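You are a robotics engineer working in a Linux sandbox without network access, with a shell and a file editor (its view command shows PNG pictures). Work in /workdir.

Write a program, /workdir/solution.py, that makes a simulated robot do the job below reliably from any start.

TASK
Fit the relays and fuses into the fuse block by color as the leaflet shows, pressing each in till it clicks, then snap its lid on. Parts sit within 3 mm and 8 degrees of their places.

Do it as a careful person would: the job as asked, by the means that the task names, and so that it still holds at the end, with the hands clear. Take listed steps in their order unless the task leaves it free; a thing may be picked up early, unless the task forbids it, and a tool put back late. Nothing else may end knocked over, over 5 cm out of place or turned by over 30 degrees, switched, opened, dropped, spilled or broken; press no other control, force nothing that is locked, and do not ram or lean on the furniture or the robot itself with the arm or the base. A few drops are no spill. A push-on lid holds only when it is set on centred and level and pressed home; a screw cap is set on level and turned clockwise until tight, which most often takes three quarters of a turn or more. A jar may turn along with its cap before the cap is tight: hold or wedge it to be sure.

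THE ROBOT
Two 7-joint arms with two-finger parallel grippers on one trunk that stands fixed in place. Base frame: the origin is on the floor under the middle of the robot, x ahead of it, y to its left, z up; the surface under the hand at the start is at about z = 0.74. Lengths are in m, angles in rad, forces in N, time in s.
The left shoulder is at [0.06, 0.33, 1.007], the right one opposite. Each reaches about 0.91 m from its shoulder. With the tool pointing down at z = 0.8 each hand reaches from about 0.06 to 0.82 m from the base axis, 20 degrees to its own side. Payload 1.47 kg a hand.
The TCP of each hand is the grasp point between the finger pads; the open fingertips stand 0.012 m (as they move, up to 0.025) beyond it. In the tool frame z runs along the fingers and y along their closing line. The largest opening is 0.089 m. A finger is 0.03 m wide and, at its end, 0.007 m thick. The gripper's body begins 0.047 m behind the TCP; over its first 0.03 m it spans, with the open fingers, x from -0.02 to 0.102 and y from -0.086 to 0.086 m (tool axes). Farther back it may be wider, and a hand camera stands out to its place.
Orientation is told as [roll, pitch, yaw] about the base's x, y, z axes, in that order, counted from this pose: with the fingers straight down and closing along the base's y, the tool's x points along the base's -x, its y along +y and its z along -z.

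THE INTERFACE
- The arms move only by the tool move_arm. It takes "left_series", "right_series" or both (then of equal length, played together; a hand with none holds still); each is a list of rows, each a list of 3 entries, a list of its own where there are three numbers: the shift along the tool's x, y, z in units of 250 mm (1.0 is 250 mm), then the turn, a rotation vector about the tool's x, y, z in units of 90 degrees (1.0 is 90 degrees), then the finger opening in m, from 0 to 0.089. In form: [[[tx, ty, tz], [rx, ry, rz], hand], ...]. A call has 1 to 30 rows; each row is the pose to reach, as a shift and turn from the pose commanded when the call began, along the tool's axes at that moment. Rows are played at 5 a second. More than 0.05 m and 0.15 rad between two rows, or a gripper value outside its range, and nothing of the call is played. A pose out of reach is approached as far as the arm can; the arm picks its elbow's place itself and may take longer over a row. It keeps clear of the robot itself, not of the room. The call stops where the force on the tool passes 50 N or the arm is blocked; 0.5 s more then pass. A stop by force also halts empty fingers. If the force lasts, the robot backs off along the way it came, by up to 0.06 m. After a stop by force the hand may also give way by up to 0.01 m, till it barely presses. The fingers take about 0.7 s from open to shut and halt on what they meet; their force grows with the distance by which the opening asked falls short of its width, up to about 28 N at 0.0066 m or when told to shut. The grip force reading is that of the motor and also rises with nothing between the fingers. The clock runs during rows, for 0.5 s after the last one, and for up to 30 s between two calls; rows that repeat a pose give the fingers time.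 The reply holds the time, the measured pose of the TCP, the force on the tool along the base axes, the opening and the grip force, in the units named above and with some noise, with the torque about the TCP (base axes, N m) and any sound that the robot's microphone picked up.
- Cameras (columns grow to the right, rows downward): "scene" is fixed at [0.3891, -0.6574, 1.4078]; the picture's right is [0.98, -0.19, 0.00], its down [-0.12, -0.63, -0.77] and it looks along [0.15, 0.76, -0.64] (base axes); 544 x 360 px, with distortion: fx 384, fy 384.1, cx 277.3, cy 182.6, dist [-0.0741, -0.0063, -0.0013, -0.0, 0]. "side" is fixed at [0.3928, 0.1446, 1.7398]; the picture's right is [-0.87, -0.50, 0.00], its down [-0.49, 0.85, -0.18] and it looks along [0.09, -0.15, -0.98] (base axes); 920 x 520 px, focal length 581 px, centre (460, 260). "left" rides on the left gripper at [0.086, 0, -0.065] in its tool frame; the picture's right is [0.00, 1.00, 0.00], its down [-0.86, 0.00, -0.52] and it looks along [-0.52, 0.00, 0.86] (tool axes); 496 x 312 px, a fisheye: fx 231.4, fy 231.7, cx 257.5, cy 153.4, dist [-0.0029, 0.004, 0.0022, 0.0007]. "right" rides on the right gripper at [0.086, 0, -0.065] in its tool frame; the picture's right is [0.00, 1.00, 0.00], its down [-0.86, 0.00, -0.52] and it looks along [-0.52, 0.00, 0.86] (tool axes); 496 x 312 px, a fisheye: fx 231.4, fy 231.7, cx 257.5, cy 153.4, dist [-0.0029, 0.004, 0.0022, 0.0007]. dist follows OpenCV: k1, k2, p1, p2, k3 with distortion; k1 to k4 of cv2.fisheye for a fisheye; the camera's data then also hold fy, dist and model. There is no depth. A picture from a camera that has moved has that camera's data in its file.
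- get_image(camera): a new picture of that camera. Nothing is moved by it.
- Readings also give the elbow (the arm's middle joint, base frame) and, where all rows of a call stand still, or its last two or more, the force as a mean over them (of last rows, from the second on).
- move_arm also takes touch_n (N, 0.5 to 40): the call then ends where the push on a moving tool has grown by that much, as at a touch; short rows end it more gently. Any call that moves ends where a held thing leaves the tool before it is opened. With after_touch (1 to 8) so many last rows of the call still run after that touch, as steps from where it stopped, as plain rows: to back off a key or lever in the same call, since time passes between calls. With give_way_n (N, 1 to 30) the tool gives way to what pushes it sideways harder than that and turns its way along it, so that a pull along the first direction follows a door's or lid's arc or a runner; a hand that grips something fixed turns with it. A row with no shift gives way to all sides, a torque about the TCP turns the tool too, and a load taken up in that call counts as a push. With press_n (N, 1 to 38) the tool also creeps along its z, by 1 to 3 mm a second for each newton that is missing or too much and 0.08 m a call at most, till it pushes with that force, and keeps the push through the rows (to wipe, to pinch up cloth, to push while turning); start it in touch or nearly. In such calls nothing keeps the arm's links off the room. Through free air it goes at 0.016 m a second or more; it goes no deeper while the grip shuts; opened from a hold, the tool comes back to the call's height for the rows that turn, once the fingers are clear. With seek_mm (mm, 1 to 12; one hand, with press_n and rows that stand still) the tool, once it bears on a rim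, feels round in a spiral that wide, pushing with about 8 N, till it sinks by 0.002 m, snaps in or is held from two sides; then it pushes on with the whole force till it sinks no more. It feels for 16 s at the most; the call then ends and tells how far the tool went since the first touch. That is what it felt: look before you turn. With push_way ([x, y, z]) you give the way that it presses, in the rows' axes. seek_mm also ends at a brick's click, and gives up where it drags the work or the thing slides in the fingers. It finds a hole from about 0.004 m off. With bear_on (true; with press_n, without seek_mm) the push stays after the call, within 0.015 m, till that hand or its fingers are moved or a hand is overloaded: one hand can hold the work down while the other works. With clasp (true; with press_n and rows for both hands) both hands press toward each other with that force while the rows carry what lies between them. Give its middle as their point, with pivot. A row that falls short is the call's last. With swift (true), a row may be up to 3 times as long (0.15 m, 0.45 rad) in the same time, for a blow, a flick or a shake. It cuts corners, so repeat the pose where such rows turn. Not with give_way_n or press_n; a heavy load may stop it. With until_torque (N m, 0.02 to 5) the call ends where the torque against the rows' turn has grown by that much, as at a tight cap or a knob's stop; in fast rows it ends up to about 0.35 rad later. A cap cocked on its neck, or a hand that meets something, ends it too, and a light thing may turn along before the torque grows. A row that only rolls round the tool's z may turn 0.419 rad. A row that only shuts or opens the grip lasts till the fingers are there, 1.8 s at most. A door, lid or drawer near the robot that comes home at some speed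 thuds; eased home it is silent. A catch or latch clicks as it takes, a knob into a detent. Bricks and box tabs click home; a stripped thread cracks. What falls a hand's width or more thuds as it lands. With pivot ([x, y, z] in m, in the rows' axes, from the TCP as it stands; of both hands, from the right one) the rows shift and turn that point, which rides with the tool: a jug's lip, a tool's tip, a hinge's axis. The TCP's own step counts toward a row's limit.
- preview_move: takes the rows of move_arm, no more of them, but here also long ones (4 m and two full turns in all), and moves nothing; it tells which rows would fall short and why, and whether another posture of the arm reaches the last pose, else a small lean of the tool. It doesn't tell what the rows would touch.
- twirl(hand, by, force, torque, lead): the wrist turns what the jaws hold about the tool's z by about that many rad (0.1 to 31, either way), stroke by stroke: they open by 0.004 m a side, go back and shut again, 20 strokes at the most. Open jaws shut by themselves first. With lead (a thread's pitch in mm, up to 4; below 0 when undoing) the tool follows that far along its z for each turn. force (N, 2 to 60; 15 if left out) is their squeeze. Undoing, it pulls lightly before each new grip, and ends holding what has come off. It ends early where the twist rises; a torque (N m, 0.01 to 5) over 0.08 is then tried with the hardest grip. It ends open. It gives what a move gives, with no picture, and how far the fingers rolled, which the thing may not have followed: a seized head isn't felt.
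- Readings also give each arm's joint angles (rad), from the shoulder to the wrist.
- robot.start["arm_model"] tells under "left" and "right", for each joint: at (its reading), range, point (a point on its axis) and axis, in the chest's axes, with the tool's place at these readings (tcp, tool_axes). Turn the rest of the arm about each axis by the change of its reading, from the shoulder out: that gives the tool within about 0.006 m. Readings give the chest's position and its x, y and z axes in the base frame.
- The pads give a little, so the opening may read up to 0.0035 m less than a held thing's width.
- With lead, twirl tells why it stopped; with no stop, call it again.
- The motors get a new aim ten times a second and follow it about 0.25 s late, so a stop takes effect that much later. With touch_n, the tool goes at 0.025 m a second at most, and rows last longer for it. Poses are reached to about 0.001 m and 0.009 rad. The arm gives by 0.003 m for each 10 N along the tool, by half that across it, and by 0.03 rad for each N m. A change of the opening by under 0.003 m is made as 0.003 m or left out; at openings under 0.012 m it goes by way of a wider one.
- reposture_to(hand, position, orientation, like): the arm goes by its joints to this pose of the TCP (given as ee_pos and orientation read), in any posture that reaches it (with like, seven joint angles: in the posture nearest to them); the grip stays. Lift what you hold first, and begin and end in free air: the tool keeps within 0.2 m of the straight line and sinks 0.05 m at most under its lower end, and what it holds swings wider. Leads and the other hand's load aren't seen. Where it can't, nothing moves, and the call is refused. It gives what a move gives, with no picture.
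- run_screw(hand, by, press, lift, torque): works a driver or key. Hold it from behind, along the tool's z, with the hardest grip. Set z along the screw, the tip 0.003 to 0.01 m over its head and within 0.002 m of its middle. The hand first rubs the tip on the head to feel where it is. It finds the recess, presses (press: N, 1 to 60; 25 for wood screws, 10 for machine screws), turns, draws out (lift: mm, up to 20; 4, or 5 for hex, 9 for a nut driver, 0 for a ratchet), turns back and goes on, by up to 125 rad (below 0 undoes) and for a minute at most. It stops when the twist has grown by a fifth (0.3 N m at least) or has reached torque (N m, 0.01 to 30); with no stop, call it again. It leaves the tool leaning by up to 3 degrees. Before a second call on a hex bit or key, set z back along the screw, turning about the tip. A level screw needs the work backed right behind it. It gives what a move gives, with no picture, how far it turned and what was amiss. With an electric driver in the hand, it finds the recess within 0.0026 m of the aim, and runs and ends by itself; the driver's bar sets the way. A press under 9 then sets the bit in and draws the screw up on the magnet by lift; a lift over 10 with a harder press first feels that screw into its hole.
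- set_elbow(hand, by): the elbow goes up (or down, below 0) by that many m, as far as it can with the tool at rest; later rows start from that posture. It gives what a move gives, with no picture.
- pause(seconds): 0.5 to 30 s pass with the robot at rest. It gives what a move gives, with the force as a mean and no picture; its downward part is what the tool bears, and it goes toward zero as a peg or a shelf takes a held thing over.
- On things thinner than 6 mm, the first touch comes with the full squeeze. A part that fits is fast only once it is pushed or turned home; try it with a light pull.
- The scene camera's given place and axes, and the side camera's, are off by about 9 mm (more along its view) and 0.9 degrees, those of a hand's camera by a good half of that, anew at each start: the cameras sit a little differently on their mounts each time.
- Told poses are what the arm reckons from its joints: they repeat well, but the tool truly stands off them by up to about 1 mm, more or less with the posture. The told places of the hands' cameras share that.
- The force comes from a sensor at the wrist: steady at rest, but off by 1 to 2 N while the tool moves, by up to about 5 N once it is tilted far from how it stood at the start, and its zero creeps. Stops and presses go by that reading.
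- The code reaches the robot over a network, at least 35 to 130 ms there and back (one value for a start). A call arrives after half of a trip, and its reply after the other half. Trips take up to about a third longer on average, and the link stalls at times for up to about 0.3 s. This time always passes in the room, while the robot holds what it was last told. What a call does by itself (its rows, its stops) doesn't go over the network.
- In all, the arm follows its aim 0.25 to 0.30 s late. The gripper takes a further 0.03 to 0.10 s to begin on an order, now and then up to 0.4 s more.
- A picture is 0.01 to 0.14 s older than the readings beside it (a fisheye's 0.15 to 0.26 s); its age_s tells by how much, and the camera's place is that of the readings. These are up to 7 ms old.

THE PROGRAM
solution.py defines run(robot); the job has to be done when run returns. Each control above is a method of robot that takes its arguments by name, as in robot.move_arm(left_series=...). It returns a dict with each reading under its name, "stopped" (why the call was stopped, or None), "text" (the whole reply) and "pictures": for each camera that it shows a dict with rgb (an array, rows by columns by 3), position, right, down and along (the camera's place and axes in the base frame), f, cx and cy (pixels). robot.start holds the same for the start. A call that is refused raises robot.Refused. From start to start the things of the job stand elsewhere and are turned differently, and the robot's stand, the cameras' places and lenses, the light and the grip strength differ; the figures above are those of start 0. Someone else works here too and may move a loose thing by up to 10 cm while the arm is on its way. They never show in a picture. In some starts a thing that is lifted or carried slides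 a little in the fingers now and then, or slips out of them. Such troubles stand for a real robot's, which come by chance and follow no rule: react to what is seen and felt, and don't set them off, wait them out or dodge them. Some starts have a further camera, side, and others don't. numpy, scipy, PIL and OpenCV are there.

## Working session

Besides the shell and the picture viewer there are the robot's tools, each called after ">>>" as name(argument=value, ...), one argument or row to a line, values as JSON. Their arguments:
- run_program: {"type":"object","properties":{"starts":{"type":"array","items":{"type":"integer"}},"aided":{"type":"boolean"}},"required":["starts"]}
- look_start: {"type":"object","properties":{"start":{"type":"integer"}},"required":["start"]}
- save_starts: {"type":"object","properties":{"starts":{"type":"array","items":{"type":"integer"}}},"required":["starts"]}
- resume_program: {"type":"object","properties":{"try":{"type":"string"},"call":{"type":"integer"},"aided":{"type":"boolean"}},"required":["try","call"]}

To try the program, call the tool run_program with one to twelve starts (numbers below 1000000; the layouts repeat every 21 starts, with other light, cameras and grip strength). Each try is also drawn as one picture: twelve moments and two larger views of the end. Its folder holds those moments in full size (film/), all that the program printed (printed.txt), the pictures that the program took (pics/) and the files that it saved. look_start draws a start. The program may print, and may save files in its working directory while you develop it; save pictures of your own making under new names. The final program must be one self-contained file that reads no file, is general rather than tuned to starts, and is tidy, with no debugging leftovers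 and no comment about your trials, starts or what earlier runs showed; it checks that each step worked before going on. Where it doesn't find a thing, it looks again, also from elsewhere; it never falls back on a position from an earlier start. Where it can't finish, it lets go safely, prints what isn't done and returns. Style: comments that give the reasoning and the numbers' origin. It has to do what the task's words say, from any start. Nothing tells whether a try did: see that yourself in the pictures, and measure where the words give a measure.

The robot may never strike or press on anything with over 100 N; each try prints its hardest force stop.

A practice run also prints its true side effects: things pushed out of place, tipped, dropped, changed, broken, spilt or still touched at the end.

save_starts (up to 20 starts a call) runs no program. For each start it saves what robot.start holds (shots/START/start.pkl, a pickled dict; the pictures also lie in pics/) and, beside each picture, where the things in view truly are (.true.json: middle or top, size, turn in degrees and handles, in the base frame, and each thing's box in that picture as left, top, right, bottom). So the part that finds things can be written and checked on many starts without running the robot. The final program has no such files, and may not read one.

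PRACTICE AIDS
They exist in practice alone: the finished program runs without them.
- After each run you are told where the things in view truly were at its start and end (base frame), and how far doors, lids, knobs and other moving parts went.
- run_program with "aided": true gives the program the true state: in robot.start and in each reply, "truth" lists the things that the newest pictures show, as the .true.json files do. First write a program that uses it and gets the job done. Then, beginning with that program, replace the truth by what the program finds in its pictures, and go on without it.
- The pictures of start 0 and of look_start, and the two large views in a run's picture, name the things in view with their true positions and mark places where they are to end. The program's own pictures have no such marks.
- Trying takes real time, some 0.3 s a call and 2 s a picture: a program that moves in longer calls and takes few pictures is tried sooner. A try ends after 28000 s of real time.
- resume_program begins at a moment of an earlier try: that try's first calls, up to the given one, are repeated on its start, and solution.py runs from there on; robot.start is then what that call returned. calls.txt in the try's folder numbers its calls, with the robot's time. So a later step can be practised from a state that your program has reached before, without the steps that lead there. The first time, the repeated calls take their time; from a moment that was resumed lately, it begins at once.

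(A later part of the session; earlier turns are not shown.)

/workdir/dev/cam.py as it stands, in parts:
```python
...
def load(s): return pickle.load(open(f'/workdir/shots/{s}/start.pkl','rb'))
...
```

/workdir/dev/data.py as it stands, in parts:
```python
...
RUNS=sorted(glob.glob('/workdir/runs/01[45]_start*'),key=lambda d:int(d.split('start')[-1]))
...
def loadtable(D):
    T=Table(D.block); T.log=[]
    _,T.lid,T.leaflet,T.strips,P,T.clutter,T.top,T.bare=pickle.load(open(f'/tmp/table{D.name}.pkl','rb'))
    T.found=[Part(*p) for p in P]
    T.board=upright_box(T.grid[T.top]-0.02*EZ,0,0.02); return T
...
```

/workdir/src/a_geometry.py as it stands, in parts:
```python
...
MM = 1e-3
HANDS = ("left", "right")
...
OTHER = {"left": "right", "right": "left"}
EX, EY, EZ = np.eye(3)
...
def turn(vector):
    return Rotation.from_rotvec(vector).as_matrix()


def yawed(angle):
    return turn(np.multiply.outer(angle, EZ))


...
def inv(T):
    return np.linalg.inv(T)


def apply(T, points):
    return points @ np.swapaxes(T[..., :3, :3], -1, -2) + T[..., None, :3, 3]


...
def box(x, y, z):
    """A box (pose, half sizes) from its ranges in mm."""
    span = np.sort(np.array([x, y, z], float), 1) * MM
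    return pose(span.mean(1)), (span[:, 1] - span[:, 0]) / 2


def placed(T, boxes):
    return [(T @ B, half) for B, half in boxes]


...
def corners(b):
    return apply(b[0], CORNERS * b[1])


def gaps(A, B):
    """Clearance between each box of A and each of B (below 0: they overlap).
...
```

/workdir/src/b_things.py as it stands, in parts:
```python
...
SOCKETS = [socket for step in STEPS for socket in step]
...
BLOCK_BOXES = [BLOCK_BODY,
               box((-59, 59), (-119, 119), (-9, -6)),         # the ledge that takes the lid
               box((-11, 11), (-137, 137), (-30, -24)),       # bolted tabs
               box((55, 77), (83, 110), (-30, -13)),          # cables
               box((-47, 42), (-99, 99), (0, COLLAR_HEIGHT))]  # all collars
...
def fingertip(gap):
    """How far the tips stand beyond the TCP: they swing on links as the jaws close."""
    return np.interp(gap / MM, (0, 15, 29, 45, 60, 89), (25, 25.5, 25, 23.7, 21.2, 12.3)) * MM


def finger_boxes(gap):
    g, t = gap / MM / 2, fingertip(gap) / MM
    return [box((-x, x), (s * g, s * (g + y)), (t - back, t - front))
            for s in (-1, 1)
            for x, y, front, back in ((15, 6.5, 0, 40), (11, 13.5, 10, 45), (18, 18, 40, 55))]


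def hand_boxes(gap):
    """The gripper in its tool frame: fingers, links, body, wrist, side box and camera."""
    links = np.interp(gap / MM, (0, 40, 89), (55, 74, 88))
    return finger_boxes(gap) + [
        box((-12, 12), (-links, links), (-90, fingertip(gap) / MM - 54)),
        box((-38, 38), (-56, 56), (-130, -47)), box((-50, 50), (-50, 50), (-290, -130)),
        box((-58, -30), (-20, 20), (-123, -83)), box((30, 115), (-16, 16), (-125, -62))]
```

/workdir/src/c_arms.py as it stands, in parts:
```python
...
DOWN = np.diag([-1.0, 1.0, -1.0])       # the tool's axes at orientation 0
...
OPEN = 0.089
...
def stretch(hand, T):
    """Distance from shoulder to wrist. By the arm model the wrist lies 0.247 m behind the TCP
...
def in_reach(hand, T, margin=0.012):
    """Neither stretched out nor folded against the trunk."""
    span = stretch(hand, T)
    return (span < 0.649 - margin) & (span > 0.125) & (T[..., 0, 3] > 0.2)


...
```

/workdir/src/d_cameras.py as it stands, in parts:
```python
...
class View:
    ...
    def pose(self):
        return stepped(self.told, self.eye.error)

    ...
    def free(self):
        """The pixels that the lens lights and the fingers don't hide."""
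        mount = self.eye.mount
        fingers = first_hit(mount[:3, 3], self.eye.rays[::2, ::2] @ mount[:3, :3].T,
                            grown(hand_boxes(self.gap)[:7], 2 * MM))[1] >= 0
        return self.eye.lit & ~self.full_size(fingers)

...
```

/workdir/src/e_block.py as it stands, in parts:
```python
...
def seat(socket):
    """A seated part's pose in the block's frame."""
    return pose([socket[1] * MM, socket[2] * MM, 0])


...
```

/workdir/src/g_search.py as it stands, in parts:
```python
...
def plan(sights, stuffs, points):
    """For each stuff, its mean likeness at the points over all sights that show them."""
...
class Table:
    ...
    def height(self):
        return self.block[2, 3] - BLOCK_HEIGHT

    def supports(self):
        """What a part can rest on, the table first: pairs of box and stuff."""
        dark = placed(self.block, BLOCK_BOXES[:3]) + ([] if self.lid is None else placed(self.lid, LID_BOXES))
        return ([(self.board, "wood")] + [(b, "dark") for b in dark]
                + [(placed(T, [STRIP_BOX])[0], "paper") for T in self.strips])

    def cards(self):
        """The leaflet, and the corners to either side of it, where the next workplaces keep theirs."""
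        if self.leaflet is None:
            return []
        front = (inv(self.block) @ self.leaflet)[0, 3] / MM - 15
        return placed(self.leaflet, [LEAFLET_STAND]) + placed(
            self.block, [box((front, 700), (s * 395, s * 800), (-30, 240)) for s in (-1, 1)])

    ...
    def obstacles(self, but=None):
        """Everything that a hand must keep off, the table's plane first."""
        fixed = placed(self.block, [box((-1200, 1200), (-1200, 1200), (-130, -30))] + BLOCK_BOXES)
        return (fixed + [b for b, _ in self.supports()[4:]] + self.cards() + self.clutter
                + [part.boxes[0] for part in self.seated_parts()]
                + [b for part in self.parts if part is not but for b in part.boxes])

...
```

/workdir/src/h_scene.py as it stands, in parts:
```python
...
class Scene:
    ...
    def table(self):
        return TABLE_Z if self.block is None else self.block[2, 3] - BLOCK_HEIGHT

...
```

```bash
cd /workdir && cat > src/i_grasps.py <<'E'


# ---------------------------------------------------------------- choosing a grasp

HEADROOM = 0.058    # no thing on the table is taller than this but the leaflets


def clearance(poses, boxes, obstacles):
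    """The least gap between boxes that ride with each pose and the obstacles, up to 30 mm."""
    room = np.full(len(poses), 0.03)
    for b in placed(poses, boxes) if len(poses) else ():
        points = corners(b).reshape(-1, 3)
        swept = (pose((points.min(0) + points.max(0)) / 2), np.ptp(points, axis=0) / 2)
        near = [o for o, gap in zip(obstacles, gaps([swept], obstacles)[0]) if gap < 0.03]
        if near:
            room = np.minimum(room, gaps([b], near).min((1, 2)))
    return room


def lowest(poses, boxes):
    return np.min([corners(b)[..., 2].min(-1) for b in placed(poses, boxes)], 0)


def under_pads(holds, points, width, margin=0.0):
    seen = apply(inv(holds), points)
    return (np.abs(seen[..., 0]) < 15 * MM - margin) & (seen[..., 2] < fingertip(width) - margin)


class Grasps:
    """The grasps that close along one axis of a thing, from above and at one tilt about that axis.

    holds: tool poses in the thing's frame, for all offsets along the fingers' width and all depths;
    area: what the pads cover of its body, in square mm; room: the least gap on the way in, to the
    thing itself or to an obstacle, with the jaws open by play on either side.
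    """

    def __init__(self, thing, axis, tilt, camera, floor, obstacles):
        (B, half), body = thing.shape.hull if axis == 2 else thing.shape.body, thing.shape.body
        self.axis, self.tilt, self.width = axis, tilt, 2 * half[axis]
        up = thing.pose[2, :3] * (np.arange(3) != axis)
        y = camera * np.eye(3)[axis]
        z = turn(tilt * y) @ (-np.sign(up) * (np.arange(3) == np.abs(up).argmax()))
        R = np.stack([np.cross(y, z), y, z], 1)
        start = -(np.abs(z) @ half) - fingertip(self.width)
        holds = pose(B[:3, 3], R) @ pose([(u, 0, start + depth) for u in np.arange(-24, 24.1, 1.5) * MM
                                          for depth in np.r_[5:10, 11:26:2] * MM])
        spots = np.stack(np.meshgrid(*[np.linspace(-0.97, 0.97, 30)] * 2), -1).reshape(-1, 2)
        face = np.insert(spots, axis, 0, axis=1) * body[1] + body[0][:3, 3]
        area = under_pads(holds, face, self.width).mean(1) * 4 * body[1].prod() / body[1][axis] / MM ** 2
        if axis == 2:       # end to end, one pad bears on the blades alone
            area *= under_pads(holds, np.array([T[:3, 3] for T, _ in thing.shape.blades]), self.width, 2 * MM).mean(1)
        sound = (area > 35) & (lowest(thing.pose @ holds, finger_boxes(self.width)) > floor + 1.5 * MM)
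        self.holds, self.area = holds[sound], area[sound]
        self.room, self.play = np.full(sound.sum(), -1.0), np.zeros(sound.sum())
        for play in np.array([7, 5, 3.5, 2.5, 1.5]) * MM:
            room = np.minimum(clearance(thing.pose @ self.holds, hand_boxes(self.width + 2 * play), obstacles), play)
            self.room, self.play = np.maximum(room, self.room), np.where(room > self.room, play, self.play)

    @classmethod
    def all(cls, thing, floor, obstacles, axes=(0, 1, 2)):
        return [cls(thing, axis, tilt, camera, floor, obstacles)
                for axis in axes if abs(thing.pose[2, axis]) < 0.5
                for tilt in np.radians([0, 15, -15, 30, -30, 45, -45]) for camera in (1, -1)]

    def worth(self):
        """Room counts most, up to the 4 mm that cover the errors of eye and arm."""
        return (np.minimum(self.room / MM, 4) + 0.1 * self.room / MM + np.minimum(self.area, 150) / 100
                - 1.5 * abs(self.tilt) - 0.7 * (self.axis == 2) - 100 * (self.room < 0.5 * MM))

    def leaves_head(self, shape):
        """For a hand-over: square on, camera over the blades, and 13.5 mm of the head left free."""
        covered = self.holds[:, 2, 3] + 15 * MM
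        return (self.holds[:, 2, 0] < -0.99) & (covered < shape.size[2] - 13.5 * MM) & (self.area > 45)

    def on_head(self, shape):
        """For pushing home: along the part, well centred, and with the tips clear of the collar."""
        tips = apply(self.holds, np.array([[x, 0, fingertip(self.width)] for x in (-15 * MM, 0, 15 * MM)]))
        return ((self.holds[:, 2, 2] < -0.95) & (np.abs(tips[:, 1, :2]).max(1) < 2 * MM)
                & (tips[..., 2].min(1) > 9.5 * MM) & (tips[:, 1, 2] < shape.size[2] - 8 * MM))


class Plan:
    """One grasp by one hand, and what it is for: to 'fit', to 'pass' on or to 'move' the thing."""

    def __init__(self, thing, grasps, k, hand, use, worth):
        self.thing, self.hand, self.use, self.worth = thing, hand, use, worth
        self.hold, self.width, self.room = grasps.holds[k], grasps.width, grasps.room[k]
        self.opening = min(OPEN, grasps.width + 2 * grasps.play[k])

    @property
    def tool(self):
        return self.thing.pose @ self.hold


def backed(T, height):
    """The tool drawn back along its axis till the fingertips are clear of all that stands at this height."""
    rise = height + HEADROOM + 0.01 - lowest(T, finger_boxes(0.03))
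    return T @ pose(np.multiply.outer(rise / T[..., 2, 2], EZ))


def reaches(hand, T, height):
    return in_reach(hand, T, 0.008) & in_reach(hand, backed(T, height), 0.008)


def shunned(hand, poses, failures):
    """What failed before is put back behind other ways of taking the thing."""
    return sum(2.0 * ((np.linalg.norm(poses[:, :3, 3] - T[:3, 3], axis=1) < 0.012)
                      & (np.abs(poses[:, :3, :3] - T[:3, :3]).max((1, 2)) < 0.2))
               for tried, T in failures if tried == hand)


def plan_part(table, part, home, failures):
    """The best grasp of a part that is to go to the pose home, or, with none, just out of the way."""
    plans, shape, standing = [], part.shape, abs(part.pose[2, 2]) > 0.7
    for grasps in Grasps.all(part, table.height, table.obstacles(part)):
        tools = part.pose @ grasps.holds
        for hand in HANDS if len(tools) else ():
            worth = (grasps.worth() - 100 * ~reaches(hand, tools, table.height) - shunned(hand, tools, failures)
                     - 2 * stretch(hand, tools))
            # A standing part that can't go straight in is laid down, which takes a tilted grasp.
            uses = {"move": worth + 3 * abs(grasps.tilt) * standing - 1.5 * standing}
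            if home is not None and standing:
                fits = [reaches(hand, home @ pose(R=yawed(a)) @ grasps.holds, table.height) for a in (0, np.pi)]
                uses["fit"] = worth + 3 - 100 * ~(grasps.on_head(shape) & (fits[0] | fits[1]))
            elif home is not None and reaches(OTHER[hand], home @ pose(0.04 * EZ, DOWN), table.height):
                uses["pass"] = worth + 2.7 - 100 * ~grasps.leaves_head(shape)
            plans += [Plan(part, grasps, value.argmax(), hand, use, value.max()) for use, value in uses.items()]
    return max((plan for plan in plans if plan.worth > -50), key=lambda plan: plan.worth, default=None)
E
python - <<'E'
p='/workdir/src/g_search.py'; s=open(p).read()
s=s.replace('''        """Everything that a hand must keep off, the table's plane first."""
        fixed = placed(self.block, [box((-1200, 1200), (-1200, 1200), (-130, -30))] + BLOCK_BOXES)
        return (fixed + [b for b, _ in self.supports()[4:]] + self.cards() + self.clutter
''','''        """Everything on the table that a hand must keep off."""
        return (placed(self.block, BLOCK_BOXES[3:]) + [b for b, _ in self.supports()[1:]] + self.cards() + self.clutter
''')
open(p,'w').write(s)
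E
cat > /tmp/t.py <<'E'
import sys; sys.path.insert(0,'/workdir/dev')
from data import *
for d in RUNS:
    s=d.split('start')[-1]
    class D: name=s; block=pickle.load(open(f'/tmp/table{s}.pkl','rb'))[0]
    T=loadtable(D); T.parts=T.found; t0=time.time(); out=[]
    for so in SOCKETS:
        c=[plan_part(T,p,T.block@seat(so),[]) for p in T.parts if p.kind==so[0]]
        if not c: continue
        P=max([x for x in c if x],key=lambda x:x.worth,default=None)
        if P is None: out.append(so[0]+':NONE'); continue
        tl=np.degrees(np.arccos(min(1,np.abs(P.hold[:3,2]).max())))
        out.append('%s:%s%s%.0f'%(so[0][:3],P.use[0].upper(),P.hand[0],P.room*1e3)+(('z' if abs(P.hold[2,1])>.9 else '')+('/%.0f'%tl if tl>1 else '')))
        T.parts.remove(P.thing); T.seated.append(so)
    print(s,'%.0fs'%(time.time()-t0),*out,flush=True)
E
export OMP_NUM_THREADS=1 OPENBLAS_NUM_THREADS=1; time python /tmp/t.py; cat dev/exp.py
```

```text
1 10s gre:Pr7 bla:Pr7 bla:Pr7 tea:Mr4z pur:Pr7 green:NONE blu:Ml5z yel:Pl7 red:Ml5z whi:Pl7 orange:NONE bro:Pl7
2 11s gre:Pr7 bla:Pr7 bla:Pr5 tea:Pr4 pur:Pr6 gre:Ml6 blu:Pl7 yel:Pl7 red:Ml2z whi:Ml7z ora:Ml4 bro:Pl7
4 11s gre:Pr7 bla:Pr7 bla:Pr4 tea:Pr5 pur:Mr7z/15 gre:Ml4z blu:Ml7z yel:Pl5 red:Pl7 whi:Pl7 ora:Ml5 bro:Pl7
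5 12s gre:Fr7 bla:Pr7 bla:Fr7 tea:Mr5 pur:Pr5 gre:Mr7 blu:Ml4/15 yel:Pl7 red:Pl7 whi:Ml4z/15 ora:Pl7 bro:Pl7
6 13s gre:Fr7 bla:Pr7 bla:Pr7 tea:Mr1z pur:Pr7 gre:Mr5 blu:Ml6 yel:Pl7 red:Fl7 whi:Pl7 ora:Pl6 bro:Pl7
7 11s gre:Fr7 bla:Pr7 bla:Mr7 tea:Mr4 pur:Mr7 gre:Ml2z blu:Ml5/15 yel:Pr7 red:Pl7 whi:Ml7/15 ora:Ml7 bro:Ml7z
8 11s bla:Pr7 bla:Mr7 tea:Mr6z pur:Mr4/15 gre:Pl7 blu:Ml7/15 yel:Pl7 red:Fl7 whi:Pl7 ora:Pl7 bro:Pl7
9 12s gre:Mr7z bla:Pr7 bla:Mr7 tea:Pr7 pur:Mr4 gre:Ml4 blu:Pl6 yel:Pl7 red:Pl7 whi:Fl7 ora:Ml7 bro:Pl7
13 13s gre:Pr7 bla:Pr7 bla:Mr7z tea:Mr6 pur:Mr7z/15 gre:Pl7 blu:Pl7 yel:Fl7 red:Fl7 whi:Ml2 ora:Ml3/15 bro:Pl7
14 12s gre:Pr4 bla:Pr7 bla:Fr7 tea:Mr5 pur:Ml4/30 gre:Ml2/15 blu:Ml5/15 yel:Pl7 red:Pl7 whi:Ml2 ora:Pl5 bro:Pl7
16 12s gre:Pl7 bla:Pr7 bla:Fr7 tea:Mr7 pur:Ml7/30 gre:Ml7 blu:Ml4 yel:Ml6 red:Pl7 whi:Ml7/15 ora:Pl7 bro:Ml5
17 13s gre:Pr7 bla:Pr7 bla:Pr4 tea:Pr7 pur:Pr4 gre:Fl7 blu:Fl7 yel:Ml4 red:Ml4 whi:Ml7z ora:Ml4 bro:Pl7
18 14s gre:Fr7 bla:Pr7 bla:Mr5 tea:Fr7 pur:Pr7 gre:Pl7 blu:Pl7 yellow:NONE red:Pl7 whi:Pl7 ora:Fl7
19 11s gre:Pr7 bla:Pr7 bla:Pr4 tea:Pr6 pur:Mr4/30 gre:Ml7 blu:Pl7 yel:Pl7 red:Ml6 whi:Ml4 ora:Fl7
20 13s gre:Fr7 bla:Pr7 bla:Pr7 tea:Mr7z pur:Pr7 gre:Ml1 blu:Pl7 yel:Ml4/15 red:Pl7 whi:Pl7 ora:Ml7z bro:Pl7


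def run(robot):
    s = Scene(robot); A = s.arms
    def show(h, tag):
        r = A.reading; print(tag, r['t'], r[h + '_ee_pos'], np.round(r[h + '_joint angles'], 2), r[h + '_elbow'], r['stopped'], [l[:150] for l in r['text'].splitlines() if not l.startswith(('t:','left_','right_','chest','left joints','right joints'))])
    def rp(h, T):
        q = posture(h, T); az = heading(T[:3, 3] - 0.247 * T[:3, 2] - SHOULDER[h])
        try:
            A.reading = robot.reposture_to(hand=h, position=T[:3, 3].tolist(), orientation=Rotation.from_matrix(T[:3, :3] @ DOWN).as_euler('xyz').tolist(),
                                       like=[-SIDE[h] * az, 0, 0, 1.8, 0, 1.3, q[6] - np.pi])
        except robot.Refused as e: print('refused', e)
        show(h, 'rp %.1f' % (apart(A.tool(h), T)[0] * 1e3))
    for h in HANDS:
        S = SIDE[h]
        P = [pose([x, y * S, z], pointing(S * a)) for x, y, z, a in ((0.35, 0.45, 1.0, 2.6), (0.6, 0.2, 0.88, 2), (0.68, 0.05, 0.88, 4.5), (0.35, 0.1, 0.88, 0.5), (0.55, -0.1, 0.88, 3), (0.35, 0.45, 1.0, 2.6), (0.7, 0.3, 0.88, 5.5), (0.3, 0.25, 0.88, 1), (0.68, 0.05, 0.88, 2), (0.35, 0.45, 1.0, 2.6))]
        if h == 'left':
            s.park('right')
            for T in P: rp(h, T)
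        else:
            for T in P:
                try: s.go(h, T)
                except Trouble as e: print(e)
                show(h, 'go')
                try: A.reading = robot.set_elbow(hand=h, by=0.1)
                except robot.Refused as e: print('refused', e)
                show(h, '   elbow')
real	2m58.891s
user	2m52.241s
sys	0m6.555s
```

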